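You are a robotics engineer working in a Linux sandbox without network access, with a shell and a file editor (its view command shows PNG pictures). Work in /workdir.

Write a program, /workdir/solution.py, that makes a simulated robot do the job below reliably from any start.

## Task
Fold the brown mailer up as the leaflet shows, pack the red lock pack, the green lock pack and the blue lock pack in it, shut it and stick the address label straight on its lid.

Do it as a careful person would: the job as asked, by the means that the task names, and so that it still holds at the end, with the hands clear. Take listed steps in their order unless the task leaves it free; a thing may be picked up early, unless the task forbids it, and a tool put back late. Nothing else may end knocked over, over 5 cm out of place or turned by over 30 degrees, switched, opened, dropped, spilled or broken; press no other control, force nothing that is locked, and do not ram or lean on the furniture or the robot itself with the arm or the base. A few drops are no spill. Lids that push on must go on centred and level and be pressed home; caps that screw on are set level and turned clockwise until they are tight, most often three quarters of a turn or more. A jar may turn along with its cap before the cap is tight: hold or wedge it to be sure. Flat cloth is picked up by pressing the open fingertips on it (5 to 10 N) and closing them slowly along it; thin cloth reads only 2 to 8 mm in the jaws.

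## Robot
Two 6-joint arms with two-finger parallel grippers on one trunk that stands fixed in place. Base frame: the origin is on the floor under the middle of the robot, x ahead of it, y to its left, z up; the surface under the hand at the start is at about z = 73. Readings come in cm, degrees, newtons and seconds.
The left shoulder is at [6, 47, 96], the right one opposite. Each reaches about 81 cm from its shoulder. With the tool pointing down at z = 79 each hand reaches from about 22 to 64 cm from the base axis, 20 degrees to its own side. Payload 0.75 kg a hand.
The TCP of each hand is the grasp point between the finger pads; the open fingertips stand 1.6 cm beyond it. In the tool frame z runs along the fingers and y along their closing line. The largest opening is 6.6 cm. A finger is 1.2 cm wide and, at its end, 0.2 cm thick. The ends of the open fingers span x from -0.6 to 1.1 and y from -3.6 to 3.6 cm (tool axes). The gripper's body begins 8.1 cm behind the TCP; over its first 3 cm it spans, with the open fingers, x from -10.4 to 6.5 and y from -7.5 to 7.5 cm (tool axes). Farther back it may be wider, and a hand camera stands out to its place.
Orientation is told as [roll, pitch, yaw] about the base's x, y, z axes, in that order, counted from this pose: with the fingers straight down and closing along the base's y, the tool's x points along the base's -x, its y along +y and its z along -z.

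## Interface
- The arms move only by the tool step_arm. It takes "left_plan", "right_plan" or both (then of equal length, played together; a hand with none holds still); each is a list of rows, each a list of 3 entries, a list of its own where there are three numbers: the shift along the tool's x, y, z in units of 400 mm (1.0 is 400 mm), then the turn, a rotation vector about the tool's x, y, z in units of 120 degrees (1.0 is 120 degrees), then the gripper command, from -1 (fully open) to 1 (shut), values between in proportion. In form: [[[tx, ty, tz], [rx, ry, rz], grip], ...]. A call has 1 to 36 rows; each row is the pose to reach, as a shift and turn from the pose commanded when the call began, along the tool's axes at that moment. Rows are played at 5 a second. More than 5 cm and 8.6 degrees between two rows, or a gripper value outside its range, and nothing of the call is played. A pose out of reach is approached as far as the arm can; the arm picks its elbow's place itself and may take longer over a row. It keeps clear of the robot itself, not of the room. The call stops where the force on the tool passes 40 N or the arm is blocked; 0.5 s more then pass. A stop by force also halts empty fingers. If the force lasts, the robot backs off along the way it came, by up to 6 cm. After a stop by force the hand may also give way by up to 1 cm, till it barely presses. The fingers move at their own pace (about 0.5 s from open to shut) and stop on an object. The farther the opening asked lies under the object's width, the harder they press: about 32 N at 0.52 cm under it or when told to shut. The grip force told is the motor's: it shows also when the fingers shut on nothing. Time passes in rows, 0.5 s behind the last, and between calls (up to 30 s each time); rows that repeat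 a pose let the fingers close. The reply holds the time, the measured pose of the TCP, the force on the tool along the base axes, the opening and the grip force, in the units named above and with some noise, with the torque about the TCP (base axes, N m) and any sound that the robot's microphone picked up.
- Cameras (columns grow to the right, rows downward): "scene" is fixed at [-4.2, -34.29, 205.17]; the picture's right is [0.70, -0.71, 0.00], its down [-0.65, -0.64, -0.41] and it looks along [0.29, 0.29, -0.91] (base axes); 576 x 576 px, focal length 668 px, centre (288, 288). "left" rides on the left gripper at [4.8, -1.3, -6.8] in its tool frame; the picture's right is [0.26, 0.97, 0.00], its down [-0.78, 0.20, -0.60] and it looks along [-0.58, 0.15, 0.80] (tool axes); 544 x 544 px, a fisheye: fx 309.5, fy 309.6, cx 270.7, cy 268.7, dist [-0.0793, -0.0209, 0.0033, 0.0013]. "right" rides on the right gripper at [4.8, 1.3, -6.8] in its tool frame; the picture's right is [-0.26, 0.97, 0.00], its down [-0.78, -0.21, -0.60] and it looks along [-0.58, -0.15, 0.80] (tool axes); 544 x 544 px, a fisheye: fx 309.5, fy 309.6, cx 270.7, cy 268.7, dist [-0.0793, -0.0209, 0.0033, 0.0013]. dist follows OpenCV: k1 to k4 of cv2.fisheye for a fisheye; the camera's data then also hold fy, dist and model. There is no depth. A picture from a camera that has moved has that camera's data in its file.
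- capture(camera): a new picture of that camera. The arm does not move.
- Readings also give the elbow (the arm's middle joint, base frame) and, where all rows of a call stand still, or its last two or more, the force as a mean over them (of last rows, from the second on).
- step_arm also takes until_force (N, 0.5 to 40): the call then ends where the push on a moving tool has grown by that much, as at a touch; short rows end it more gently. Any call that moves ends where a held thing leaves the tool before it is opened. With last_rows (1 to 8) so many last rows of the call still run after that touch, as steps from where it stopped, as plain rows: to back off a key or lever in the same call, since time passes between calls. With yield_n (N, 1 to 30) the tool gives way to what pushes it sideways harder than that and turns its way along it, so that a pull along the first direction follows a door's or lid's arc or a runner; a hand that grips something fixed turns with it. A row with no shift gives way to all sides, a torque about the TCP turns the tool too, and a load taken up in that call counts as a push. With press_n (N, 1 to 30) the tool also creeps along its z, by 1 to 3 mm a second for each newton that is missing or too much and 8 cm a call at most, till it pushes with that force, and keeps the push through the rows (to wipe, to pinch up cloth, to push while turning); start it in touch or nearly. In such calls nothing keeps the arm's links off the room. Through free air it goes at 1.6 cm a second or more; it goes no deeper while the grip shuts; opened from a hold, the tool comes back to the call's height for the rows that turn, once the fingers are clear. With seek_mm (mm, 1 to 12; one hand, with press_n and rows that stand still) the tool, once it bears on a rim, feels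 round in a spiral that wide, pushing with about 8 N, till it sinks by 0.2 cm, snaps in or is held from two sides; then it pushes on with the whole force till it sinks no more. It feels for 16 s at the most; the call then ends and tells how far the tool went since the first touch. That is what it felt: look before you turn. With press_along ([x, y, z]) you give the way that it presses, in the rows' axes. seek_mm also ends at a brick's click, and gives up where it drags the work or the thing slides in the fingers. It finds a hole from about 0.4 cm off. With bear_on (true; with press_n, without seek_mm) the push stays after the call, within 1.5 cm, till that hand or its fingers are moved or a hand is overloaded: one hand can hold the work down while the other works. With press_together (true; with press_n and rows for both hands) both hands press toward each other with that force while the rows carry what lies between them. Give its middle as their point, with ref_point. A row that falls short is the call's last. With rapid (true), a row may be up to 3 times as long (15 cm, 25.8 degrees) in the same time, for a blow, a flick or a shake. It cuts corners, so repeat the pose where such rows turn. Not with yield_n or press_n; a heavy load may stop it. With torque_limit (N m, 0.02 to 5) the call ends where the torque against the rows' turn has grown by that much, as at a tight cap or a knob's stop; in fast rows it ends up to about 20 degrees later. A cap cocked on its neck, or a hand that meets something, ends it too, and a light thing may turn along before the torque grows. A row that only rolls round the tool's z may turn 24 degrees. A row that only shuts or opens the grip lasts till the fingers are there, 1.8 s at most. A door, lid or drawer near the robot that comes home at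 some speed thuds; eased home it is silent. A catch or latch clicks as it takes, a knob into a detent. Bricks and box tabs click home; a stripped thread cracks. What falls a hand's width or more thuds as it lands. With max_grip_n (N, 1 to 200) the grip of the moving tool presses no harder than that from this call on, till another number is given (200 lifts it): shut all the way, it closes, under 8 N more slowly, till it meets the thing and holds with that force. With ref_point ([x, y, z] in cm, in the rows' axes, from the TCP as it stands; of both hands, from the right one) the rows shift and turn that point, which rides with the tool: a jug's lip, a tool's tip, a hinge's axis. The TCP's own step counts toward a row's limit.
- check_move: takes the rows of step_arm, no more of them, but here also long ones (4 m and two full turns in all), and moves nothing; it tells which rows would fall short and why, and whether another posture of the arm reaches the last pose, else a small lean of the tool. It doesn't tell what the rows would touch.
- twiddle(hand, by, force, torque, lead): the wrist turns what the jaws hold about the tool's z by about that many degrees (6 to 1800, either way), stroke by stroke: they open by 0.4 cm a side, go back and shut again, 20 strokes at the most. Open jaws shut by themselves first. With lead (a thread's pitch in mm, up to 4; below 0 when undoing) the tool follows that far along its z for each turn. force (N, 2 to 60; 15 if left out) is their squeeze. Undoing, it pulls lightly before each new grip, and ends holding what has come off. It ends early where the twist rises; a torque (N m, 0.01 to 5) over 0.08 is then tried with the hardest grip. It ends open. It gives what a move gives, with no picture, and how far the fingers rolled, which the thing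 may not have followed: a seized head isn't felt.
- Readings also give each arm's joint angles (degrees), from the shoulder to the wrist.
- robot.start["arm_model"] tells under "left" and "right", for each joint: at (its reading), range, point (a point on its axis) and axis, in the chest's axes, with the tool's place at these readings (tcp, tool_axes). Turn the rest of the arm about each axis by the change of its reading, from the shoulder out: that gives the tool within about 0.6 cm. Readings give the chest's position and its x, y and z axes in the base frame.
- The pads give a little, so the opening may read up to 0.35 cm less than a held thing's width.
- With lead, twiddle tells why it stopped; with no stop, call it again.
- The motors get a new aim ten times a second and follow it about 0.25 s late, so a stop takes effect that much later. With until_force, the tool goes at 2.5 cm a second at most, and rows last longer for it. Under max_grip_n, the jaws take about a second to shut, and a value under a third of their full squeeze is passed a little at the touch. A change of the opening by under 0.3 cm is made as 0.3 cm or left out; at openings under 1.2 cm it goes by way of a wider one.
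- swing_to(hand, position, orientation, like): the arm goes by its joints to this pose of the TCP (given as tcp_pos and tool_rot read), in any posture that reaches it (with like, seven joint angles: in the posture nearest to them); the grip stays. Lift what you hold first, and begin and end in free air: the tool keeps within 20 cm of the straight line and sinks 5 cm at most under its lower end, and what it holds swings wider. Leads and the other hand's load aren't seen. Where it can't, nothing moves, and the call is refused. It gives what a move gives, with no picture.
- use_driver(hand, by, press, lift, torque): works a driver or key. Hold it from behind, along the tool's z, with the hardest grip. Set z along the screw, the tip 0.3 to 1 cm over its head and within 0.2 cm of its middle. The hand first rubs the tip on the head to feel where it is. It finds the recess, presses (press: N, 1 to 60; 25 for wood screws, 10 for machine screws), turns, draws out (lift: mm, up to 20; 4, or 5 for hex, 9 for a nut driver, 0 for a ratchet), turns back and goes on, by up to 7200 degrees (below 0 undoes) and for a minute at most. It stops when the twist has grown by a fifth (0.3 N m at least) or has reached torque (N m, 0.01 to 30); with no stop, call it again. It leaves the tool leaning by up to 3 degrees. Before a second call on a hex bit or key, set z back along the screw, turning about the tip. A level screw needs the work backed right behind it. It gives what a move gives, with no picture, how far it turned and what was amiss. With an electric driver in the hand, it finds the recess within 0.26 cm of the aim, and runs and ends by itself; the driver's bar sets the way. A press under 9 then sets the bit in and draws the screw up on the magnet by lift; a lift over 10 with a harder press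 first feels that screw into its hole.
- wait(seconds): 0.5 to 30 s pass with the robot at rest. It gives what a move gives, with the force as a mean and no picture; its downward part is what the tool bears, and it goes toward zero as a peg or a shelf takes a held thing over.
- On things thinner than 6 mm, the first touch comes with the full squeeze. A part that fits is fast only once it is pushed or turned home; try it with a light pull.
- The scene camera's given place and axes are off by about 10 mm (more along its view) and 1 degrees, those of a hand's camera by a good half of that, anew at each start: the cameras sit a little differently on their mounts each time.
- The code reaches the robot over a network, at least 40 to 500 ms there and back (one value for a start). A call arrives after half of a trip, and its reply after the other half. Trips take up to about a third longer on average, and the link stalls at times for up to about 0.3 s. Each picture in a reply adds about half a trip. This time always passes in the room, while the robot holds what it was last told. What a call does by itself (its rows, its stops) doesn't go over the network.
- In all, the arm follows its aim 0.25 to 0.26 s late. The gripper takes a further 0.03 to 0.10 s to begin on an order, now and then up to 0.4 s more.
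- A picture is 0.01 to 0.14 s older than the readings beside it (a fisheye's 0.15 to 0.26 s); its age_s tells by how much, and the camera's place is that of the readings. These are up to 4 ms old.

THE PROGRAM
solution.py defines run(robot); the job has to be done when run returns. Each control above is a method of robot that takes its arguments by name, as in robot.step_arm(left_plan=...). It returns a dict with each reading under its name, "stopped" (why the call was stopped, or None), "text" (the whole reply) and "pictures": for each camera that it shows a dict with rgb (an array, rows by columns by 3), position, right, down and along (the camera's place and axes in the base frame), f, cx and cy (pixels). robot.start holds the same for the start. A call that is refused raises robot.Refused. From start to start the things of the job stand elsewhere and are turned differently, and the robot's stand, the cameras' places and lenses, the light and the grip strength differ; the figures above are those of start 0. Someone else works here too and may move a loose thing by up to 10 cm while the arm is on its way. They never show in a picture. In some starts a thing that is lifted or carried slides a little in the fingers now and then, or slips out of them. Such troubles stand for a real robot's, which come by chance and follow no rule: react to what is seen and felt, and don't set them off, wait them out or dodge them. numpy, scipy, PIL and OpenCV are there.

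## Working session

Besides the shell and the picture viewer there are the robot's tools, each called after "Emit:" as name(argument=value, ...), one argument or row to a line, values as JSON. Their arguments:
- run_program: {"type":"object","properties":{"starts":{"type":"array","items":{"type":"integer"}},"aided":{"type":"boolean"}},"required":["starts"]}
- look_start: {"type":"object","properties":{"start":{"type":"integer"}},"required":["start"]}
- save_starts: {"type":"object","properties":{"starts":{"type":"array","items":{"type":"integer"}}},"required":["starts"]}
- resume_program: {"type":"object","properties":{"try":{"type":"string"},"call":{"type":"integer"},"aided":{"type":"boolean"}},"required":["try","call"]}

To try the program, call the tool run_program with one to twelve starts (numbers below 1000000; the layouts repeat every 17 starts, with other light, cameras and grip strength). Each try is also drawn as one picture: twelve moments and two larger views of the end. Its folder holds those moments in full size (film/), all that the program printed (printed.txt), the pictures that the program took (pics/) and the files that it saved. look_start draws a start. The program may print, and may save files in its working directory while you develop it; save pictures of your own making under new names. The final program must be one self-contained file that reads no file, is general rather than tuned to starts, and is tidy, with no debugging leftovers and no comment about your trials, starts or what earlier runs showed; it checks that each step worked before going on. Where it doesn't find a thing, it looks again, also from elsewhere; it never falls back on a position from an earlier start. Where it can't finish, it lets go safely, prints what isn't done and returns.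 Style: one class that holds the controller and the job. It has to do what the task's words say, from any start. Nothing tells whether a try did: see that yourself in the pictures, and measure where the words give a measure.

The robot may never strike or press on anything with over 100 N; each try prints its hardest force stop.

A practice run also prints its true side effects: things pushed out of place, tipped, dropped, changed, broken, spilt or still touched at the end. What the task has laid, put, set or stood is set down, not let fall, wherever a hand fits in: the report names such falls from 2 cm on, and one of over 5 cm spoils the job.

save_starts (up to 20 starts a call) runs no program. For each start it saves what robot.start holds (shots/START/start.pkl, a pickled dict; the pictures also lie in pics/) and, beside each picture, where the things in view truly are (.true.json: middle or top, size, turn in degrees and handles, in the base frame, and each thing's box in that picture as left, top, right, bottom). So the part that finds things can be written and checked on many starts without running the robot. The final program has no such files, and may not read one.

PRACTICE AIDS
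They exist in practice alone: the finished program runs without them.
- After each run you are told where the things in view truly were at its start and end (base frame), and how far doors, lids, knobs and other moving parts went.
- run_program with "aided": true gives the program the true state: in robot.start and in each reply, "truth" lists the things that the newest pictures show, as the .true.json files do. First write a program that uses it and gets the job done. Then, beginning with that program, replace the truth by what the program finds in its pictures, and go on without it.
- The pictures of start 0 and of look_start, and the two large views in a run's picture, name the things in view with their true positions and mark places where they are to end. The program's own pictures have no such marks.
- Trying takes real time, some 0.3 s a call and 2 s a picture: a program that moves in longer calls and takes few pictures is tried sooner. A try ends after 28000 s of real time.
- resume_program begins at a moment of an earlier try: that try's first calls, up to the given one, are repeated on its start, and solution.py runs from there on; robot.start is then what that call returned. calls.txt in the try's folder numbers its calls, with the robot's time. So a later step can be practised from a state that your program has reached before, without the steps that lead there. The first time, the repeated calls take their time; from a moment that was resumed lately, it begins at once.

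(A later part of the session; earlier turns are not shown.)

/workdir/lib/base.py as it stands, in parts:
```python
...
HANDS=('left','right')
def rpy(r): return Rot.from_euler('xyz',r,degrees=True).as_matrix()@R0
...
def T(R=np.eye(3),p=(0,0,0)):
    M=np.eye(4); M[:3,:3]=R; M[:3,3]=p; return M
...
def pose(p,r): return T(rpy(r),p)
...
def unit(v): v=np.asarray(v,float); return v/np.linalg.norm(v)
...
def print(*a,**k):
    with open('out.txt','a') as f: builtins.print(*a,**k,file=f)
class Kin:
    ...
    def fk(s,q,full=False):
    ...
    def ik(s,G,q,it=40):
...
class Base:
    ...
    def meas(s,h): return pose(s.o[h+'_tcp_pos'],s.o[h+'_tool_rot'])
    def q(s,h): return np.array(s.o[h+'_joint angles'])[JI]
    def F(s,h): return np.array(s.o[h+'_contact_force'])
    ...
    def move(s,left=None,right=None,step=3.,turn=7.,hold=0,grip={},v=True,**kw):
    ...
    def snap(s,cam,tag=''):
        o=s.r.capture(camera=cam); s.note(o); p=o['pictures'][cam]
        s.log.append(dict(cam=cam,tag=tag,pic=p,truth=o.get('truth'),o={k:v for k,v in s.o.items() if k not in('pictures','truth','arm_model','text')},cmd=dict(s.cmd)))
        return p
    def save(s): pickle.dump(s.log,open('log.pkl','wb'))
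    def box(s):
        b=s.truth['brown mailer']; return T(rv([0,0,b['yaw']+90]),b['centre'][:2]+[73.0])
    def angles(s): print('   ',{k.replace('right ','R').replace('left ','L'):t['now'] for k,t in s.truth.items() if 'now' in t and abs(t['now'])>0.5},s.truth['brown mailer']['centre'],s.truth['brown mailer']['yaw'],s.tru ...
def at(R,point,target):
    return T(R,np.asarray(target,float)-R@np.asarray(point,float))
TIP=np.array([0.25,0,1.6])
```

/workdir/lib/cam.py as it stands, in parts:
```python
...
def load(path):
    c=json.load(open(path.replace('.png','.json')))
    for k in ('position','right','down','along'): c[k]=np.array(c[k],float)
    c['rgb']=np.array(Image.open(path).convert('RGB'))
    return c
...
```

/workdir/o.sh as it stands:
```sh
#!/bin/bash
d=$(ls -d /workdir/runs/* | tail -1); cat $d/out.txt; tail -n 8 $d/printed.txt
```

Emit:
resume_program(
  try="008_start4",
  call=42,
  aided=true,
)

```text
start 4: the program ran to its end; ended at 143 s after 29 calls; force stops 0; side effects: order box is still touched; picture: runs/009_start4/film.png
truly, at the start (base frame, cm): brown mailer middle [28.7, -3.6, 73.1], turned -103.0 degrees; red lock pack middle [26.3, 26.7, 74.0], turned -96.0 degrees; brown mailer inside top [29.1, -3.6, 73.3], turned -103.0 degrees; green lock pack middle [37.5, 25.1, 74.0], turned 89.0 degrees; blue lock pack middle [45.9, 14.7, 74.0], turned -88.0 degrees; address label middle [49.5, -35.0, 80.5], turned -111.0 degrees; brown mailer left inner wall middle [33.1, 15.4, 73.1], turned to 0.0 degrees (shut 90.0, open 0.0); brown mailer left wall top middle [32.3, 12.0, 73.1], turned to 0.0 degrees (shut 90.0, open 0.0); brown mailer left back ear middle [40.0, 5.7, 73.1], turned to 0.0 degrees (shut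 90.0, open 0.0); brown mailer left outer wall middle [31.5, 8.6, 73.1], turned to -0.0 degrees (shut 90.0, open 0.0); brown mailer right back ear middle [34.7, -16.9, 73.1], turned to 0.0 degrees (shut 90.0, open 0.0); brown mailer left lid wing middle [48.6, 2.6, 73.1], turned to 0.0 degrees (shut 90.0, open 0.0); brown mailer right outer wall middle [25.8, -15.7, 73.1], turned to -0.0 degrees (shut 90.0, open 0.0); brown mailer right wall top middle [25.0, -19.1, 73.1], turned to 0.0 degrees (shut 90.0, open 0.0); brown mailer back wall middle [37.5, -5.6, 73.1], turned to -0.0 degrees (shut 90.0, open 0.0); brown mailer right inner wall middle [24.3, -22.5, 73.1], turned to 0.0 degrees (shut 90.0, open 0.0)
truly, at the end (base frame, cm): brown mailer middle [32.7, -2.1, 73.1], turned -94.0 degrees; red lock pack middle [26.2, 27.1, 74.0], turned -91.0 degrees; brown mailer inside top [33.1, -2.1, 73.3], turned -94.0 degrees; green lock pack middle [37.6, 26.2, 74.0], turned 84.0 degrees; blue lock pack middle [46.5, 16.5, 74.0], turned -106.0 degrees; address label middle [49.5, -35.0, 80.5], turned -111.0 degrees; brown mailer right inner wall middle [31.5, -18.8, 76.4], turned to 74.9 degrees (shut 90.0, open 0.0); brown mailer right wall top middle [31.6, -18.0, 73.3], turned to 6.0 degrees (shut 90.0, open 0.0); brown mailer left outer wall middle [33.6, 10.4, 73.2], turned to 0.0 degrees (shut 90.0, open 0.0); brown mailer left back ear middle [42.5, 8.8, 73.2], turned to 0.3 degrees (shut 90.0, open 0.0); brown mailer back wall middle [41.8, -2.8, 73.1], turned to 0.0 degrees (shut 90.0, open 0.0); brown mailer right outer wall middle [31.8, -14.6, 73.2], turned to 0.6 degrees (shut 90.0, open 0.0); brown mailer left wall top middle [33.9, 13.8, 73.2], turned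 to -0.0 degrees (shut 90.0, open 0.0); brown mailer left front ear middle [24.7, 10.1, 73.2], turned to 0.1 degrees (shut 90.0, open 0.0); brown mailer left inner wall middle [34.1, 17.3, 73.2], turned to -0.0 degrees (shut 90.0, open 0.0); brown mailer right back ear middle [40.8, -14.3, 73.2], turned to 0.0 degrees (shut 90.0, open 0.0)
truly, parts that move: brown mailer left inner wall turns from 90 (shut) to 0 (open) degrees: 0 at the start, 0 to 0 on the way, -0 at the end; brown mailer left wall top turns from 90 (shut) to 0 (open) degrees: 0 at the start, 0 to 0 on the way, -0 at the end; brown mailer left back ear turns from 90 (shut) to 0 (open) degrees: 0 at the start, 0 to 0.3 on the way, 0.3 at the end; brown mailer left outer wall turns from 90 (shut) to 0 (open) degrees: -0 at the start, -0 to 0.1 on the way, 0 at the end; brown mailer right back ear turns from 90 (shut) to 0 (open) degrees: 0 at the start, 0 to 0.1 on the way, 0 at the end; brown mailer left lid wing turns from 90 (shut) to 0 (open) degrees: 0 at the start, 0 to 0 on the way, 0 at the end; brown mailer right outer wall turns from 90 (shut) to 0 (open) degrees: -0 at the start, -0.1 to 13.4 on the way, 0.6 at the end; brown mailer right wall top turns from 90 (shut) to 0 (open) degrees: 0 at the start, 0 to 17.2 on the way, 6 at the end
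```

```bash
cd /workdir && ./o.sh
```

```text
resumed 0.29999999999999716 /workdir/runs/008_start4/states.pkl
[60.6] r cmd 30.9 -27.7 74.5/35 0 -4 got 30.7 -27.2 74.9/35 0 -4 F [-5. -2.  5.] w 0.0
[61.8] r cmd 30.9 -27.7 74.2/35 0 -4 got 30.8 -27.2 74.6/35 0 -4 F [-4. -3.  8.] w 0.0
[ -0.36 -24.43   0.27]
[64.2] r cmd 31.1 -24.7 74.5/35 0 -4 got 31.0 -24.5 74.8/36 0 -4 F [-5. -4.  5.] w 0.0
[ -0.35 -21.74   0.55]
    {'Rinner wall': 8.2, 'Rwall top': 2.1} [32.7, -2.0, 73.1] -94.0 0
    {'Rinner wall': 26.4, 'Rwall top': 10.1} [32.7, -1.9, 73.1] -94.0 0
    {'Rinner wall': 16.4, 'Rwall top': 4.8} [32.9, -1.9, 73.1] -93.0 0
    {'Rinner wall': 55.3, 'Rwall top': 16.2} [32.9, -1.9, 73.1] -94.0 0
    {'Rinner wall': 30.0, 'Rwall top': 4.2} [32.9, -1.9, 73.1] -94.0 0
    {'Rinner wall': 70.6, 'Rwall top': 17.2, 'Router wall': 13.4} [32.8, -1.9, 73.1] -94.0 0
    {'Rinner wall': 35.1, 'Rwall top': 5.9} [32.8, -1.9, 73.1] -94.0 0
    {'Rinner wall': 113.1, 'Rwall top': 16.7, 'Router wall': 9.0} [32.8, -1.9, 73.1] -94.0 0
    {'Rinner wall': 58.9, 'Rwall top': 6.0, 'Router wall': 0.9} [32.8, -2.0, 73.1] -94.0 0
    {'Rinner wall': 141.1, 'Rwall top': 13.4} [32.8, -2.0, 73.1] -94.0 0
    {'Rinner wall': 74.9, 'Rwall top': 6.1, 'Router wall': 0.6} [32.8, -2.0, 73.1] -94.0 0
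    {'Rinner wall': 74.9, 'Rwall top': 6.1, 'Router wall': 0.6} [32.7, -2.0, 73.1] -94.0 0
    {'Rinner wall': 74.9, 'Rwall top': 6.0, 'Router wall': 0.6} [32.7, -2.1, 73.1] -94.0 0
```

```bash
cd /workdir; tail -n 3 runs/009_start4/calls.txt; cat > solution.py <<'EOF'
import sys; sys.path.insert(0,'/workdir/lib')
from base import *
def run(robot):
    b=Base(robot); b.snap('right'); B=b.box()
    low=TIP
    def P(a,r,tilt=35,c=-16): return T(p=[-0.3,-0.4,0])@B@at(rpy([tilt,0,0]),low,[0,c-r*np.cos(np.radians(a)),0.15+r*np.sin(np.radians(a))])
    for a,w in ((160,0),(160,0),(160,30),(172,0),(183,0),(183,20)):
        b.move(right=[P(x,4.5) for x in np.linspace(55,a,6)],step=1.5,hold=1,v=True); b.snap('right',a); b.angles()
        if w: robot.wait(seconds=w); b.snap('right',a); b.angles()
        b.move(right=[P(x,4.5) for x in np.linspace(a,55,6)],step=1.5,hold=1,v=False); b.snap('right',a); b.angles()
    robot.wait(seconds=20); b.snap('right'); b.angles()
    b.save()
EOF
```

```text
69 111.8 s capture
70 142.7 s wait
71 142.9 s capture
```

Emit:
resume_program(
  try="009_start4",
  call=67,
  aided=true,
)

```text
start 4: the program ran to its end; ended at 218 s after 31 calls; force stops 0; side effects: order box is still touched; picture: runs/010_start4/film.png
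truly, at the start (base frame, cm): brown mailer middle [28.7, -3.6, 73.1], turned -103.0 degrees; red lock pack middle [26.3, 26.7, 74.0], turned -96.0 degrees; brown mailer inside top [29.1, -3.6, 73.3], turned -103.0 degrees; green lock pack middle [37.5, 25.1, 74.0], turned 89.0 degrees; blue lock pack middle [45.9, 14.7, 74.0], turned -88.0 degrees; address label middle [49.5, -35.0, 80.5], turned -111.0 degrees; brown mailer left inner wall middle [33.1, 15.4, 73.1], turned to 0.0 degrees (shut 90.0, open 0.0); brown mailer left wall top middle [32.3, 12.0, 73.1], turned to 0.0 degrees (shut 90.0, open 0.0); brown mailer left back ear middle [40.0, 5.7, 73.1], turned to 0.0 degrees (shut 90.0, open 0.0); brown mailer left outer wall middle [31.5, 8.6, 73.1], turned to -0.0 degrees (shut 90.0, open 0.0); brown mailer right back ear middle [34.7, -16.9, 73.1], turned to 0.0 degrees (shut 90.0, open 0.0); brown mailer left lid wing middle [48.6, 2.6, 73.1], turned to 0.0 degrees (shut 90.0, open 0.0); brown mailer right outer wall middle [25.8, -15.7, 73.1], turned to -0.0 degrees (shut 90.0, open 0.0); brown mailer right wall top middle [25.0, -19.1, 73.1], turned to 0.0 degrees (shut 90.0, open 0.0); brown mailer back wall middle [37.5, -5.6, 73.1], turned to -0.0 degrees (shut 90.0, open 0.0); brown mailer right inner wall middle [24.3, -22.5, 73.1], turned to 0.0 degrees (shut 90.0, open 0.0)
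truly, at the end (base frame, cm): brown mailer middle [32.7, -2.1, 73.1], turned -94.0 degrees; red lock pack middle [26.2, 27.1, 74.0], turned -91.0 degrees; brown mailer inside top [33.1, -2.2, 73.3], turned -94.0 degrees; green lock pack middle [37.6, 26.2, 74.0], turned 84.0 degrees; blue lock pack middle [46.5, 16.5, 74.0], turned -106.0 degrees; address label middle [49.5, -35.0, 80.5], turned -111.0 degrees; brown mailer right inner wall middle [31.7, -17.6, 76.3], turned to 92.4 degrees (shut 90.0, open 0.0); brown mailer right wall top middle [31.6, -18.1, 73.2], turned to 12.6 degrees (shut 90.0, open 0.0); brown mailer left outer wall middle [33.6, 10.3, 73.2], turned to 0.0 degrees (shut 90.0, open 0.0); brown mailer left back ear middle [42.4, 8.8, 73.2], turned to 0.3 degrees (shut 90.0, open 0.0); brown mailer back wall middle [41.8, -2.8, 73.1], turned to 0.0 degrees (shut 90.0, open 0.0); brown mailer right outer wall middle [31.9, -14.6, 73.2], turned to -0.0 degrees (shut 90.0, open 0.0); brown mailer left wall top middle [33.8, 13.8, 73.2], turned to -0.0 degrees (shut 90.0, open 0.0); brown mailer left front ear middle [24.6, 10.1, 73.2], turned to 0.1 degrees (shut 90.0, open 0.0); brown mailer left inner wall middle [34.1, 17.2, 73.2], turned to -0.0 degrees (shut 90.0, open 0.0); brown mailer right back ear middle [40.8, -14.3, 73.2], turned to 0.0 degrees (shut 90.0, open 0.0)
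truly, parts that move: brown mailer left inner wall turns from 90 (shut) to 0 (open) degrees: 0 at the start, 0 to 0 on the way, -0 at the end; brown mailer left wall top turns from 90 (shut) to 0 (open) degrees: 0 at the start, 0 to 0 on the way, -0 at the end; brown mailer left back ear turns from 90 (shut) to 0 (open) degrees: 0 at the start, 0 to 0.3 on the way, 0.3 at the end; brown mailer left outer wall turns from 90 (shut) to 0 (open) degrees: -0 at the start, -0 to -0 on the way, 0 at the end; brown mailer right back ear turns from 90 (shut) to 0 (open) degrees: 0 at the start, 0 to 0.1 on the way, 0 at the end; brown mailer left lid wing turns from 90 (shut) to 0 (open) degrees: 0 at the start, 0 to 0 on the way, 0 at the end; brown mailer right outer wall turns from 90 (shut) to 0 (open) degrees: -0 at the start, -0.1 to 13.4 on the way, -0 at the end; brown mailer right wall top turns from 90 (shut) to 0 (open) degrees: 0 at the start, 0 to 25.9 on the way, 12.6 at the end
```

```bash
cd /workdir && ./o.sh
```

```text
resumed 0.29999999999999716 /workdir/runs/009_start4/states.pkl
[104.7] r cmd 31.9 -15.1 76.0/35 0 -4 got 31.8 -15.0 76.5/35 0 -4 F [-4. -5.  6.] w 0.0
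    {'Rinner wall': 144.7, 'Rwall top': 10.9} [32.8, -2.0, 73.1] -94.0 0
    {'Rinner wall': 80.6, 'Rwall top': 6.1} [32.8, -2.0, 73.1] -94.0 0
[112.0] r cmd 31.9 -15.1 76.0/35 0 -4 got 31.9 -14.9 76.5/35 0 -4 F [-5. -5.  6.] w 0.0
    {'Rinner wall': 144.9, 'Rwall top': 10.4} [32.7, -2.0, 73.1] -94.0 0
    {'Rinner wall': 83.2, 'Rwall top': 6.1} [32.7, -2.0, 73.1] -94.0 0
[119.2] r cmd 31.9 -15.1 76.0/35 0 -4 got 31.7 -15.1 76.4/36 0 -4 F [-6. -5.  6.] w 0.0
    {'Rinner wall': 145.5, 'Rwall top': 10.1} [32.7, -2.0, 73.1] -94.0 0
    {'Rinner wall': 147.3, 'Rwall top': 10.6} [32.7, -2.1, 73.1] -94.0 0
    {'Rinner wall': 88.2, 'Rwall top': 6.1} [32.7, -2.1, 73.1] -94.0 0
[157.4] r cmd 31.9 -14.8 75.1/35 0 -4 got 31.8 -14.8 75.8/36 0 -4 F [-4. -4.  7.] w 0.0
    {'Rinner wall': 154.6, 'Rwall top': 11.3} [32.7, -2.1, 73.1] -94.0 0
    {'Rinner wall': 90.6, 'Rwall top': 6.1} [32.7, -2.1, 73.1] -94.0 0
[164.6] r cmd 31.9 -14.8 74.2/35 0 -4 got 31.8 -14.6 75.0/36 -0 -4 F [ -8. -11.  19.] w 0.0
    {'Rinner wall': 154.2, 'Rwall top': 25.8} [32.7, -2.1, 73.1] -94.0 0
    {'Rinner wall': 91.6, 'Rwall top': 10.4} [32.7, -2.1, 73.1] -94.0 0
[171.7] r cmd 31.9 -14.8 74.2/35 0 -4 got 31.9 -14.6 75.0/36 -0 -4 F [ -9. -10.  18.] w 0.0
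    {'Rinner wall': 154.2, 'Rwall top': 25.8} [32.7, -2.1, 73.1] -94.0 0
    {'Rinner wall': 154.1, 'Rwall top': 25.9} [32.8, -2.1, 73.1] -94.0 0
    {'Rinner wall': 92.5, 'Rwall top': 12.6} [32.7, -2.1, 73.1] -94.0 0
    {'Rinner wall': 92.4, 'Rwall top': 12.6} [32.7, -2.1, 73.1] -94.0 0
```

```bash
cd /workdir
cat > solution.py <<'EOF'
import sys; sys.path.insert(0,'/workdir/lib')
from base import *
def run(robot):
    b=Base(robot); rng=np.random.default_rng(1); D=[]
    cur={}
    for i in range(45):
        if i%9==0:
            for h,sg in (('left',1),('right',-1)):
                cur[h]=pose([rng.uniform(30,40),sg*rng.uniform(13,19),rng.uniform(86,90)],[-sg*rng.uniform(0,30),rng.uniform(-15,10),-sg*rng.uniform(-20,50)])
        else:
            for h in HANDS:
                d=unit(rng.normal(size=3))*rng.choice([0.4,0.8,1.5,2.5]); M=cur[h].copy(); M[:3,3]+=d; M[2,3]=max(M[2,3],84); cur[h]=M
        b.move(**cur,hold=int(rng.integers(0,3)),v=False,step=rng.choice([1,3]))
        D.append((dict(b.cmd),{h:b.meas(h) for h in HANDS},{h:b.q(h) for h in HANDS},{h:b.F(h) for h in HANDS}))
    pickle.dump(D,open('id.pkl','wb'))
EOF
```

```text
(no output)
```

Emit:
run_program(
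  starts=[4,21,38],
)

```text
start 4: the program ran to its end; ended at 66 s after 45 calls; force stops 0; side effects: none; picture: runs/011_start4/film.png
truly, at the start (base frame, cm): brown mailer middle [28.7, -3.6, 73.1], turned -103.0 degrees; red lock pack middle [26.3, 26.7, 74.0], turned -96.0 degrees; brown mailer inside top [29.1, -3.6, 73.3], turned -103.0 degrees; green lock pack middle [37.5, 25.1, 74.0], turned 89.0 degrees; blue lock pack middle [45.9, 14.7, 74.0], turned -88.0 degrees; address label middle [49.5, -35.0, 80.5], turned -111.0 degrees; brown mailer left inner wall middle [33.1, 15.4, 73.1], turned to 0.0 degrees (shut 90.0, open 0.0); brown mailer left wall top middle [32.3, 12.0, 73.1], turned to 0.0 degrees (shut 90.0, open 0.0); brown mailer left back ear middle [40.0, 5.7, 73.1], turned to 0.0 degrees (shut 90.0, open 0.0); brown mailer left outer wall middle [31.5, 8.6, 73.1], turned to -0.0 degrees (shut 90.0, open 0.0); brown mailer right back ear middle [34.7, -16.9, 73.1], turned to 0.0 degrees (shut 90.0, open 0.0); brown mailer left lid wing middle [48.6, 2.6, 73.1], turned to 0.0 degrees (shut 90.0, open 0.0); brown mailer right outer wall middle [25.8, -15.7, 73.1], turned to -0.0 degrees (shut 90.0, open 0.0); brown mailer right wall top middle [25.0, -19.1, 73.1], turned to 0.0 degrees (shut 90.0, open 0.0); brown mailer back wall middle [37.5, -5.6, 73.1], turned to -0.0 degrees (shut 90.0, open 0.0); brown mailer right inner wall middle [24.3, -22.5, 73.1], turned to 0.0 degrees (shut 90.0, open 0.0)
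truly, at the end (base frame, cm): brown mailer middle [28.7, -3.6, 73.1], turned -103.0 degrees; red lock pack middle [26.3, 26.7, 74.0], turned -96.0 degrees; brown mailer inside top [29.1, -3.6, 73.3], turned -103.0 degrees; green lock pack middle [37.5, 25.1, 74.0], turned 89.0 degrees; blue lock pack middle [45.9, 14.7, 74.0], turned -88.0 degrees; address label middle [49.5, -35.0, 80.5], turned -111.0 degrees; brown mailer right back ear middle [34.7, -16.9, 73.1], turned to 0.0 degrees (shut 90.0, open 0.0); brown mailer right lid wing middle [43.8, -17.9, 73.1], turned to 0.0 degrees (shut 90.0, open 0.0); brown mailer back wall middle [37.5, -5.6, 73.1], turned to -0.0 degrees (shut 90.0, open 0.0); brown mailer right outer wall middle [25.8, -15.7, 73.1], turned to -0.0 degrees (shut 90.0, open 0.0); brown mailer left inner wall middle [33.1, 15.4, 73.1], turned to 0.0 degrees (shut 90.0, open 0.0); brown mailer left wall top middle [32.3, 12.0, 73.1], turned to 0.0 degrees (shut 90.0, open 0.0); brown mailer right wall top middle [25.0, -19.1, 73.1], turned to 0.0 degrees (shut 90.0, open 0.0); brown mailer lid middle [46.2, -7.6, 73.1], turned to -0.0 degrees (shut 90.0, open 0.0); brown mailer left outer wall middle [31.5, 8.6, 73.1], turned to -0.0 degrees (shut 90.0, open 0.0); brown mailer right inner wall middle [24.3, -22.5, 73.1], turned to 0.0 degrees (shut 90.0, open 0.0)
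truly, parts that move: brown mailer left inner wall turns from 90 (shut) to 0 (open) degrees: 0 at the start, 0 to 0 on the way, 0 at the end; brown mailer left wall top turns from 90 (shut) to 0 (open) degrees: 0 at the start, 0 to 0 on the way, 0 at the end; brown mailer left back ear turns from 90 (shut) to 0 (open) degrees: 0 at the start, 0 to 0 on the way, 0 at the end; brown mailer left outer wall turns from 90 (shut) to 0 (open) degrees: -0 at the start, -0 to -0 on the way, -0 at the end; brown mailer right back ear turns from 90 (shut) to 0 (open) degrees: 0 at the start, 0 to 0 on the way, 0 at the end; brown mailer left lid wing turns from 90 (shut) to 0 (open) degrees: 0 at the start, 0 to 0 on the way, 0 at the end; brown mailer right outer wall turns from 90 (shut) to 0 (open) degrees: -0 at the start, -0 to -0 on the way, -0 at the end; brown mailer right wall top turns from 90 (shut) to 0 (open) degrees: 0 at the start, 0 to 0 on the way, 0 at the end

start 21: the program ran to its end; ended at 59 s after 45 calls; force stops 0; side effects: none; picture: runs/011_start21/film.png
truly, at the start (base frame, cm): brown mailer middle [28.7, -3.6, 73.1], turned -103.0 degrees; red lock pack middle [26.3, 26.7, 74.0], turned -96.0 degrees; brown mailer inside top [29.1, -3.6, 73.3], turned -103.0 degrees; green lock pack middle [37.5, 25.1, 74.0], turned 89.0 degrees; blue lock pack middle [45.9, 14.7, 74.0], turned -88.0 degrees; address label middle [49.5, -35.0, 80.5], turned -111.0 degrees; brown mailer left inner wall middle [33.1, 15.4, 73.1], turned to 0.0 degrees (shut 90.0, open 0.0); brown mailer left wall top middle [32.3, 12.0, 73.1], turned to 0.0 degrees (shut 90.0, open 0.0); brown mailer left outer wall middle [31.5, 8.6, 73.1],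 turned to -0.0 degrees (shut 90.0, open 0.0); brown mailer left front ear middle [22.7, 9.8, 73.1], turned to -0.0 degrees (shut 90.0, open 0.0); brown mailer right back ear middle [34.7, -16.9, 73.1], turned to 0.0 degrees (shut 90.0, open 0.0); brown mailer left back ear middle [40.0, 5.7, 73.1], turned to 0.0 degrees (shut 90.0, open 0.0); brown mailer right outer wall middle [25.8, -15.7, 73.1], turned to -0.0 degrees (shut 90.0, open 0.0); brown mailer back wall middle [37.5, -5.6, 73.1], turned to -0.0 degrees (shut 90.0, open 0.0); brown mailer right wall top middle [25.0, -19.1, 73.1], turned to 0.0 degrees (shut 90.0, open 0.0); brown mailer right inner wall middle [24.3, -22.5, 73.1], turned to 0.0 degrees (shut 90.0, open 0.0)
truly, at the end (base frame, cm): brown mailer middle [28.7, -3.6, 73.1], turned -103.0 degrees; red lock pack middle [26.3, 26.7, 74.0], turned -96.0 degrees; brown mailer inside top [29.1, -3.6, 73.3], turned -103.0 degrees; green lock pack middle [37.5, 25.1, 74.0], turned 89.0 degrees; blue lock pack middle [45.9, 14.7, 74.0], turned -88.0 degrees; address label middle [49.5, -35.0, 80.5], turned -111.0 degrees; brown mailer right back ear middle [34.7, -16.9, 73.1], turned to 0.0 degrees (shut 90.0, open 0.0); brown mailer back wall middle [37.5, -5.6, 73.1], turned to -0.0 degrees (shut 90.0, open 0.0); brown mailer right lid wing middle [43.8, -17.9, 73.1], turned to 0.0 degrees (shut 90.0, open 0.0); brown mailer right outer wall middle [25.8, -15.7, 73.1], turned to -0.0 degrees (shut 90.0, open 0.0); brown mailer left inner wall middle [33.1, 15.4, 73.1], turned to 0.0 degrees (shut 90.0, open 0.0); brown mailer left wall top middle [32.3, 12.0, 73.1], turned to 0.0 degrees (shut 90.0, open 0.0); brown mailer right wall top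 middle [25.0, -19.1, 73.1], turned to 0.0 degrees (shut 90.0, open 0.0); brown mailer lid middle [46.2, -7.6, 73.1], turned to -0.0 degrees (shut 90.0, open 0.0); brown mailer left outer wall middle [31.5, 8.6, 73.1], turned to -0.0 degrees (shut 90.0, open 0.0); brown mailer right inner wall middle [24.3, -22.5, 73.1], turned to 0.0 degrees (shut 90.0, open 0.0)
truly, parts that move: brown mailer left inner wall turns from 90 (shut) to 0 (open) degrees: 0 at the start, 0 to 0 on the way, 0 at the end; brown mailer left wall top turns from 90 (shut) to 0 (open) degrees: 0 at the start, 0 to 0 on the way, 0 at the end; brown mailer left outer wall turns from 90 (shut) to 0 (open) degrees: -0 at the start, -0 to -0 on the way, -0 at the end; brown mailer left front ear turns from 90 (shut) to 0 (open) degrees: -0 at the start, -0 to -0 on the way, -0 at the end; brown mailer right back ear turns from 90 (shut) to 0 (open) degrees: 0 at the start, 0 to 0 on the way, 0 at the end; brown mailer left back ear turns from 90 (shut) to 0 (open) degrees: 0 at the start, 0 to 0 on the way, 0 at the end; brown mailer right outer wall turns from 90 (shut) to 0 (open) degrees: -0 at the start, -0 to -0 on the way, -0 at the end; brown mailer back wall turns from 90 (shut) to 0 (open) degrees: -0 at the start, -0 to -0 on the way, -0 at the end

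start 38: the program ran to its end; ended at 70 s after 45 calls; force stops 0; side effects: none; picture: runs/011_start38/film.png
truly, at the start (base frame, cm): brown mailer middle [28.7, -3.6, 73.1], turned -103.0 degrees; red lock pack middle [26.3, 26.7, 74.0], turned -96.0 degrees; brown mailer inside top [29.1, -3.6, 73.3], turned -103.0 degrees; green lock pack middle [37.5, 25.1, 74.0], turned 89.0 degrees; blue lock pack middle [45.9, 14.7, 74.0], turned -88.0 degrees; address label middle [49.5, -35.0, 80.5], turned -111.0 degrees; brown mailer back wall middle [37.5, -5.6, 73.1], turned to -0.0 degrees (shut 90.0, open 0.0); brown mailer right back ear middle [34.7, -16.9, 73.1], turned to 0.0 degrees (shut 90.0, open 0.0); brown mailer right lid wing middle [43.8, -17.9, 73.1], turned to 0.0 degrees (shut 90.0, open 0.0); brown mailer lid middle [46.2, -7.6, 73.1], turned to -0.0 degrees (shut 90.0, open 0.0); brown mailer left inner wall middle [33.1, 15.4, 73.1], turned to 0.0 degrees (shut 90.0, open 0.0); brown mailer right outer wall middle [25.8, -15.7, 73.1], turned to -0.0 degrees (shut 90.0, open 0.0); brown mailer left wall top middle [32.3, 12.0, 73.1], turned to 0.0 degrees (shut 90.0, open 0.0); brown mailer tuck flap middle [54.5, -9.6, 73.1], turned to -0.0 degrees (shut 90.0, open 0.0); brown mailer right wall top middle [25.0, -19.1, 73.1], turned to 0.0 degrees (shut 90.0, open 0.0); brown mailer left lid wing middle [48.6, 2.6, 73.1], turned to 0.0 degrees (shut 90.0, open 0.0)
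truly, at the end (base frame, cm): brown mailer middle [28.7, -3.6, 73.1], turned -103.0 degrees; red lock pack middle [26.3, 26.7, 74.0], turned -96.0 degrees; brown mailer inside top [29.1, -3.6, 73.3], turned -103.0 degrees; green lock pack middle [37.5, 25.1, 74.0], turned 89.0 degrees; blue lock pack middle [45.9, 14.7, 74.0], turned -88.0 degrees; address label middle [49.5, -35.0, 80.5], turned -111.0 degrees; brown mailer right back ear middle [34.7, -16.9, 73.1], turned to 0.0 degrees (shut 90.0, open 0.0); brown mailer right lid wing middle [43.8, -17.9, 73.1], turned to 0.0 degrees (shut 90.0, open 0.0); brown mailer back wall middle [37.5, -5.6, 73.1], turned to -0.0 degrees (shut 90.0, open 0.0); brown mailer right outer wall middle [25.8, -15.7, 73.1], turned to -0.0 degrees (shut 90.0, open 0.0); brown mailer left inner wall middle [33.1, 15.4, 73.1], turned to 0.0 degrees (shut 90.0, open 0.0); brown mailer left wall top middle [32.3, 12.0, 73.1], turned to 0.0 degrees (shut 90.0, open 0.0); brown mailer right wall top middle [25.0, -19.1, 73.1], turned to 0.0 degrees (shut 90.0, open 0.0); brown mailer left outer wall middle [31.5, 8.6, 73.1], turned to -0.0 degrees (shut 90.0, open 0.0); brown mailer lid middle [46.2, -7.6, 73.1], turned to -0.0 degrees (shut 90.0, open 0.0); brown mailer right inner wall middle [24.3, -22.5, 73.1], turned to 0.0 degrees (shut 90.0, open 0.0)
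truly, parts that move: brown mailer back wall turns from 90 (shut) to 0 (open) degrees: -0 at the start, -0 to -0 on the way, -0 at the end; brown mailer right back ear turns from 90 (shut) to 0 (open) degrees: 0 at the start, 0 to 0 on the way, 0 at the end; brown mailer right lid wing turns from 90 (shut) to 0 (open) degrees: 0 at the start, 0 to 0 on the way, 0 at the end; brown mailer lid turns from 90 (shut) to 0 (open) degrees: -0 at the start, -0 to -0 on the way, -0 at the end; brown mailer left inner wall turns from 90 (shut) to 0 (open) degrees: 0 at the start, 0 to 0 on the way, 0 at the end; brown mailer right outer wall turns from 90 (shut) to 0 (open) degrees: -0 at the start, -0 to -0 on the way, -0 at the end; brown mailer left wall top turns from 90 (shut) to 0 (open) degrees: 0 at the start, 0 to 0 on the way, 0 at the end; brown mailer tuck flap turns from 90 (shut) to 0 (open) degrees: -0 at the start, -0 to -0 on the way, -0 at the end
```

```bash
cd /workdir; ls runs; cat > tmp/id.py <<'EOF'
import sys,glob; sys.path.insert(0,'/workdir/lib')
from fit0 import *
am=pickle.load(open('shots/4/start.pkl','rb'))['arm_model']
K={h:Kin(am[h]) for h in HANDS}
for f in sorted(glob.glob('runs/*/id.pkl')):
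    D=pickle.load(open(f,'rb'))
    for h in HANDS:
        qc=np.array([K[h].ik(d[0][h],d[2][h])[0] for d in D]); qm=np.array([K[h].ik(d[1][h],d[2][h])[0] for d in D])
        out=[];pred=np.zeros_like(qm)
        for j in range(6):
            def sim(x):
                y=qm[0,j]-x[1]; o=[y]
                for c in qc[1:,j]: y=np.clip(y,c-abs(x[0]),c+abs(x[0])); o.append(y)
                return np.array(o)+x[1]
            r=least_squares(lambda x:sim(x)-qm[:,j],[0.4,0]); out.append((abs(r.x[0]),r.x[1],np.std(r.fun))); pred[:,j]=sim(r.x)
        out=np.array(out)
        e0=np.array([d[1][h][:3,3]-d[0][h][:3,3] for d in D]); e1=np.array([K[h].fk(a)[:3,3]-K[h].fk(b)[:3,3] for a,b in zip(pred,qm)])
        print(f[5:16],h[0],'f',out[:,0],'b',out[:,1],'sd',out[:,2],'raw',e0.std(0),'model',e1.std(0))
EOF
python3 tmp/id.py; MUJOCO_GL=osmesa python3 -c "
import mujoco
m=mujoco.MjModel.from_xml_string('<mujoco><worldbody><geom size=\"1\"/></worldbody></mujoco>');r=mujoco.Renderer(m);print('osmesa ok')" 2>&1 | tail -1
```

```text
002_start4
003_start4
004_start4
005_start4
006_start4
007_start4
008_start4
009_start4
010_start4
011_start21
011_start38
011_start4
011_start21 l f [0.12 0.74 0.38 0.09 0.09 0.16] b [-0.09  0.47 -0.08  0.26  0.03 -0.25] sd [0.15 0.19 0.28 0.21 0.23 0.26] raw [0.15 0.17 0.42] model [0.11 0.09 0.09]
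011_start21 r f [0.14 0.78 0.46 0.03 0.16 0.18] b [-0.05  0.33 -0.09  0.14  0.08 -0.14] sd [0.14 0.27 0.25 0.2  0.21 0.25] raw [0.18 0.15 0.47] model [0.1  0.09 0.13]
011_start38 l f [0.1  0.76 0.41 0.07 0.17 0.16] b [-0.05  0.38 -0.05  0.    0.02 -0.14] sd [0.09 0.21 0.2  0.15 0.16 0.1 ] raw [0.13 0.15 0.43] model [0.07 0.06 0.11]
011_start38 r f [0.14 0.78 0.5  0.02 0.18 0.11] b [-0.07  0.13  0.07  0.03 -0.06 -0.12] sd [0.1  0.1  0.12 0.25 0.12 0.24] raw [0.16 0.14 0.44] model [0.06 0.06 0.06]
011_start4/ l f [0.09 0.7  0.43 0.11 0.16 0.24] b [-0.12  0.35 -0.1  -0.3   0.07  0.16] sd [0.09 0.21 0.17 0.12 0.13 0.15] raw [0.13 0.17 0.42] model [0.06 0.07 0.15]
011_start4/ r f [0.17 0.74 0.5  0.06 0.18 0.17] b [-0.12  0.16  0.1   0.14  0.08 -0.18] sd [0.12 0.15 0.22 0.19 0.16 0.15] raw [0.15 0.18 0.45] model [0.09 0.09 0.12]
AttributeError: 'NoneType' object has no attribute 'glGetError'
```

```bash
cd /workdir; ls; cat lib/base.py
```

```text
lib
o.sh
pics
runs
shots
solution.py
start0
states
tmp
import numpy as np, time, pickle, json
from scipy.spatial.transform import Rotation as Rot
np.set_printoptions(precision=2,suppress=True,linewidth=200)
R0=np.diag([-1.,1,-1])
HANDS=('left','right')
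def rpy(r): return Rot.from_euler('xyz',r,degrees=True).as_matrix()@R0
def to_rpy(R): return Rot.from_matrix(R@R0).as_euler('xyz',degrees=True)
def rv(v): return Rot.from_rotvec(np.asarray(v,float),degrees=True).as_matrix()
def logv(R): return Rot.from_matrix(R).as_rotvec(degrees=True)
def T(R=np.eye(3),p=(0,0,0)):
    M=np.eye(4); M[:3,:3]=R; M[:3,3]=p; return M
def inv(M): return T(M[:3,:3].T,-M[:3,:3].T@M[:3,3])
def pose(p,r): return T(rpy(r),p)
def tp(M,P): return np.asarray(P,float)@M[:3,:3].T+M[:3,3]
def unit(v): v=np.asarray(v,float); return v/np.linalg.norm(v)
def show(M): return '%.1f %.1f %.1f/%.0f %.0f %.0f'%(*M[:3,3],*to_rpy(M[:3,:3]))
def lerp(A,B,t): return T(A[:3,:3]@rv(t*logv(A[:3,:3].T@B[:3,:3])),A[:3,3]+t*(B[:3,3]-A[:3,3]))
JI=[0,1,3,4,5,6]
import builtins
def print(*a,**k):
    with open('out.txt','a') as f: builtins.print(*a,**k,file=f)
class Kin:
    def __init__(s,m,chest=(0,0,96)):
        s.q0=np.array(m['at'])[JI]; s.pt=np.array(m['point'])[JI]+chest; s.ax=np.array([unit(a) for a in np.array(m['axis'])[JI]])
        s.rng=np.array(m['range'])[JI]
        R=Rot.from_matrix(np.array(m['tool_axes']).T).as_matrix()
        s.M=T(R,np.array(m['tcp'])+chest)
        s.K=[np.array([[0,-a[2],a[1]],[a[2],0,-a[0]],[-a[1],a[0],0]]) for a in s.ax]
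        s.K2=[k@k for k in s.K]
    def fk(s,q,full=False):
        R=np.eye(3); p=np.zeros(3); P=[];A=[]
        for i,d in enumerate(np.radians(np.asarray(q)-s.q0)):
            P.append(R@s.pt[i]+p); A.append(R@s.ax[i])
            E=np.eye(3)+np.sin(d)*s.K[i]+(1-np.cos(d))*s.K2[i]
            p=p+R@(s.pt[i]-E@s.pt[i]); R=R@E
        M=T(R,p)@s.M
        if not full: return M
        P=np.array(P);A=np.array(A)
        return M,np.vstack([np.cross(A,M[:3,3]-P).T,A.T]),P
    def ik(s,G,q,it=40):
        q=np.array(q,float)
        for _ in range(it):
            M,J,_p=s.fk(q,True)
            e=np.r_[G[:3,3]-M[:3,3],20*np.radians(logv(G[:3,:3]@M[:3,:3].T))]
            if np.linalg.norm(e)<0.01: break
            J=J*np.array([1,1,1,20,20,20])[:,None]
            d=np.degrees(np.linalg.solve(J.T@J+0.5*np.eye(6),J.T@e))
            q=np.clip(q+d*min(1,20/np.abs(d).max()),s.rng[:,0]+1,s.rng[:,1]-1)
        return q,np.linalg.norm(e)
class Base:
    def __init__(s,robot):
        s.r=robot; s.o=robot.start; s.truth={}; s.log=[]; s.npic=0
        am=robot.start.get('arm_model') or pickle.load(open('/workdir/shots/0/start.pkl','rb'))['arm_model']
        s.kin={h:Kin(am[h]) for h in HANDS}
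        s.cmd={h:s.meas(h) for h in HANDS}
        s.g={h:(-1. if s.o[h+'_width']>6.4 else 1. if s.o[h+'_width']<0.5 else 1-s.o[h+'_width']/3.3) for h in HANDS}
        s.note(robot.start)
        s.states=[]; s.keep={}
        if s.o.get('clock',0)>0:
            import glob
            key=s.key(); best=None
            for f in sorted(glob.glob('/workdir/runs/*/states.pkl'))[-40:]:
                for k,st in pickle.load(open(f,'rb')):
                    d=np.abs(k-key).max()
                    if best is None or d<=best[0]: best=(d,st,f)
            print('resumed',best[0],best[2])
            s.cmd,s.g,tr,s.keep=best[1]; s.truth={**tr,**s.truth}
    def key(s): return np.r_[s.o['clock'],s.o['left_tcp_pos'],s.o['right_tcp_pos']]
    def remember(s):
        import copy
        s.states.append((s.key(),copy.deepcopy((s.cmd,s.g,s.truth,s.keep)))); pickle.dump(s.states,open('states.pkl','wb'))
    def note(s,o):
        for t in o.get('truth') or []: s.truth[t['name'].replace('brown mailer ','')]=t
    def meas(s,h): return pose(s.o[h+'_tcp_pos'],s.o[h+'_tool_rot'])
    def q(s,h): return np.array(s.o[h+'_joint angles'])[JI]
    def F(s,h): return np.array(s.o[h+'_contact_force'])
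    def dense(s,A,way,step,turn):
        out=[]
        for B in way:
            n=max(1,int(np.ceil(max(np.linalg.norm(B[:3,3]-A[:3,3])/step,np.linalg.norm(logv(A[:3,:3].T@B[:3,:3]))/turn)-1e-6)))
            out+=[lerp(A,B,k/n) for k in range(1,n+1)]; A=B
        return out
    def move(s,left=None,right=None,step=3.,turn=7.,hold=0,grip={},v=True,**kw):
        ways={h:(w if isinstance(w,list) else [w]) for h,w in (('left',left),('right',right)) if w is not None}
        rows={h:s.dense(s.cmd[h],w,step,turn) for h,w in ways.items()}
        n=max(map(len,rows.values()))+hold
        s.g.update(grip)
        for h in rows: rows[h]+=[rows[h][-1]]*(n-len(rows[h]))
        for a in range(0,n,36):
            plans={}
            for h in rows:
                I=inv(s.cmd[h])
                plans[h+'_plan']=[[((I@M)[:3,3]/40).tolist(),(logv((I@M)[:3,:3])/120).tolist(),float(s.g[h])] for M in rows[h][a:a+36]]
            s.o=s.r.step_arm(**plans,**kw)
            extra=[l for l in s.o['text'].split('\n') if not l.startswith(('clock','left_','right_','chest','left joints','right joints'))]
            bad=s.o['stopped'] or 'out of reach' in s.o['text']
            for h in rows: s.cmd[h]=s.meas(h) if (s.o['stopped'] or h+' hand out of reach' in s.o['text']) else rows[h][min(n,a+36)-1]
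            s.remember()
            if v or bad:
                for h in rows: print(f"[{s.o['clock']}] {h[0]} cmd {show(rows[h][min(n,a+36)-1])} got {show(s.meas(h))} F {s.F(h).round(0)} w {s.o[h+'_width']}",*[e[:130] for e in extra if not e.startswith('stops so')])
            if bad: return False
        return True
    def grip(s,h,g,n=3,**kw): return s.move(**{h:[s.cmd[h]]*n},grip={h:g},**kw)
    def snap(s,cam,tag=''):
        o=s.r.capture(camera=cam); s.note(o); p=o['pictures'][cam]
        s.log.append(dict(cam=cam,tag=tag,pic=p,truth=o.get('truth'),o={k:v for k,v in s.o.items() if k not in('pictures','truth','arm_model','text')},cmd=dict(s.cmd)))
        return p
    def save(s): pickle.dump(s.log,open('log.pkl','wb'))
    def box(s):
        b=s.truth['brown mailer']; return T(rv([0,0,b['yaw']+90]),b['centre'][:2]+[73.0])
    def angles(s): print('   ',{k.replace('right ','R').replace('left ','L'):t['now'] for k,t in s.truth.items() if 'now' in t and abs(t['now'])>0.5},s.truth['brown mailer']['centre'],s.truth['brown mailer']['yaw'],s.truth['brown mailer']['tilt'])
def at(R,point,target):
    return T(R,np.asarray(target,float)-R@np.asarray(point,float))
TIP=np.array([0.25,0,1.6])
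```

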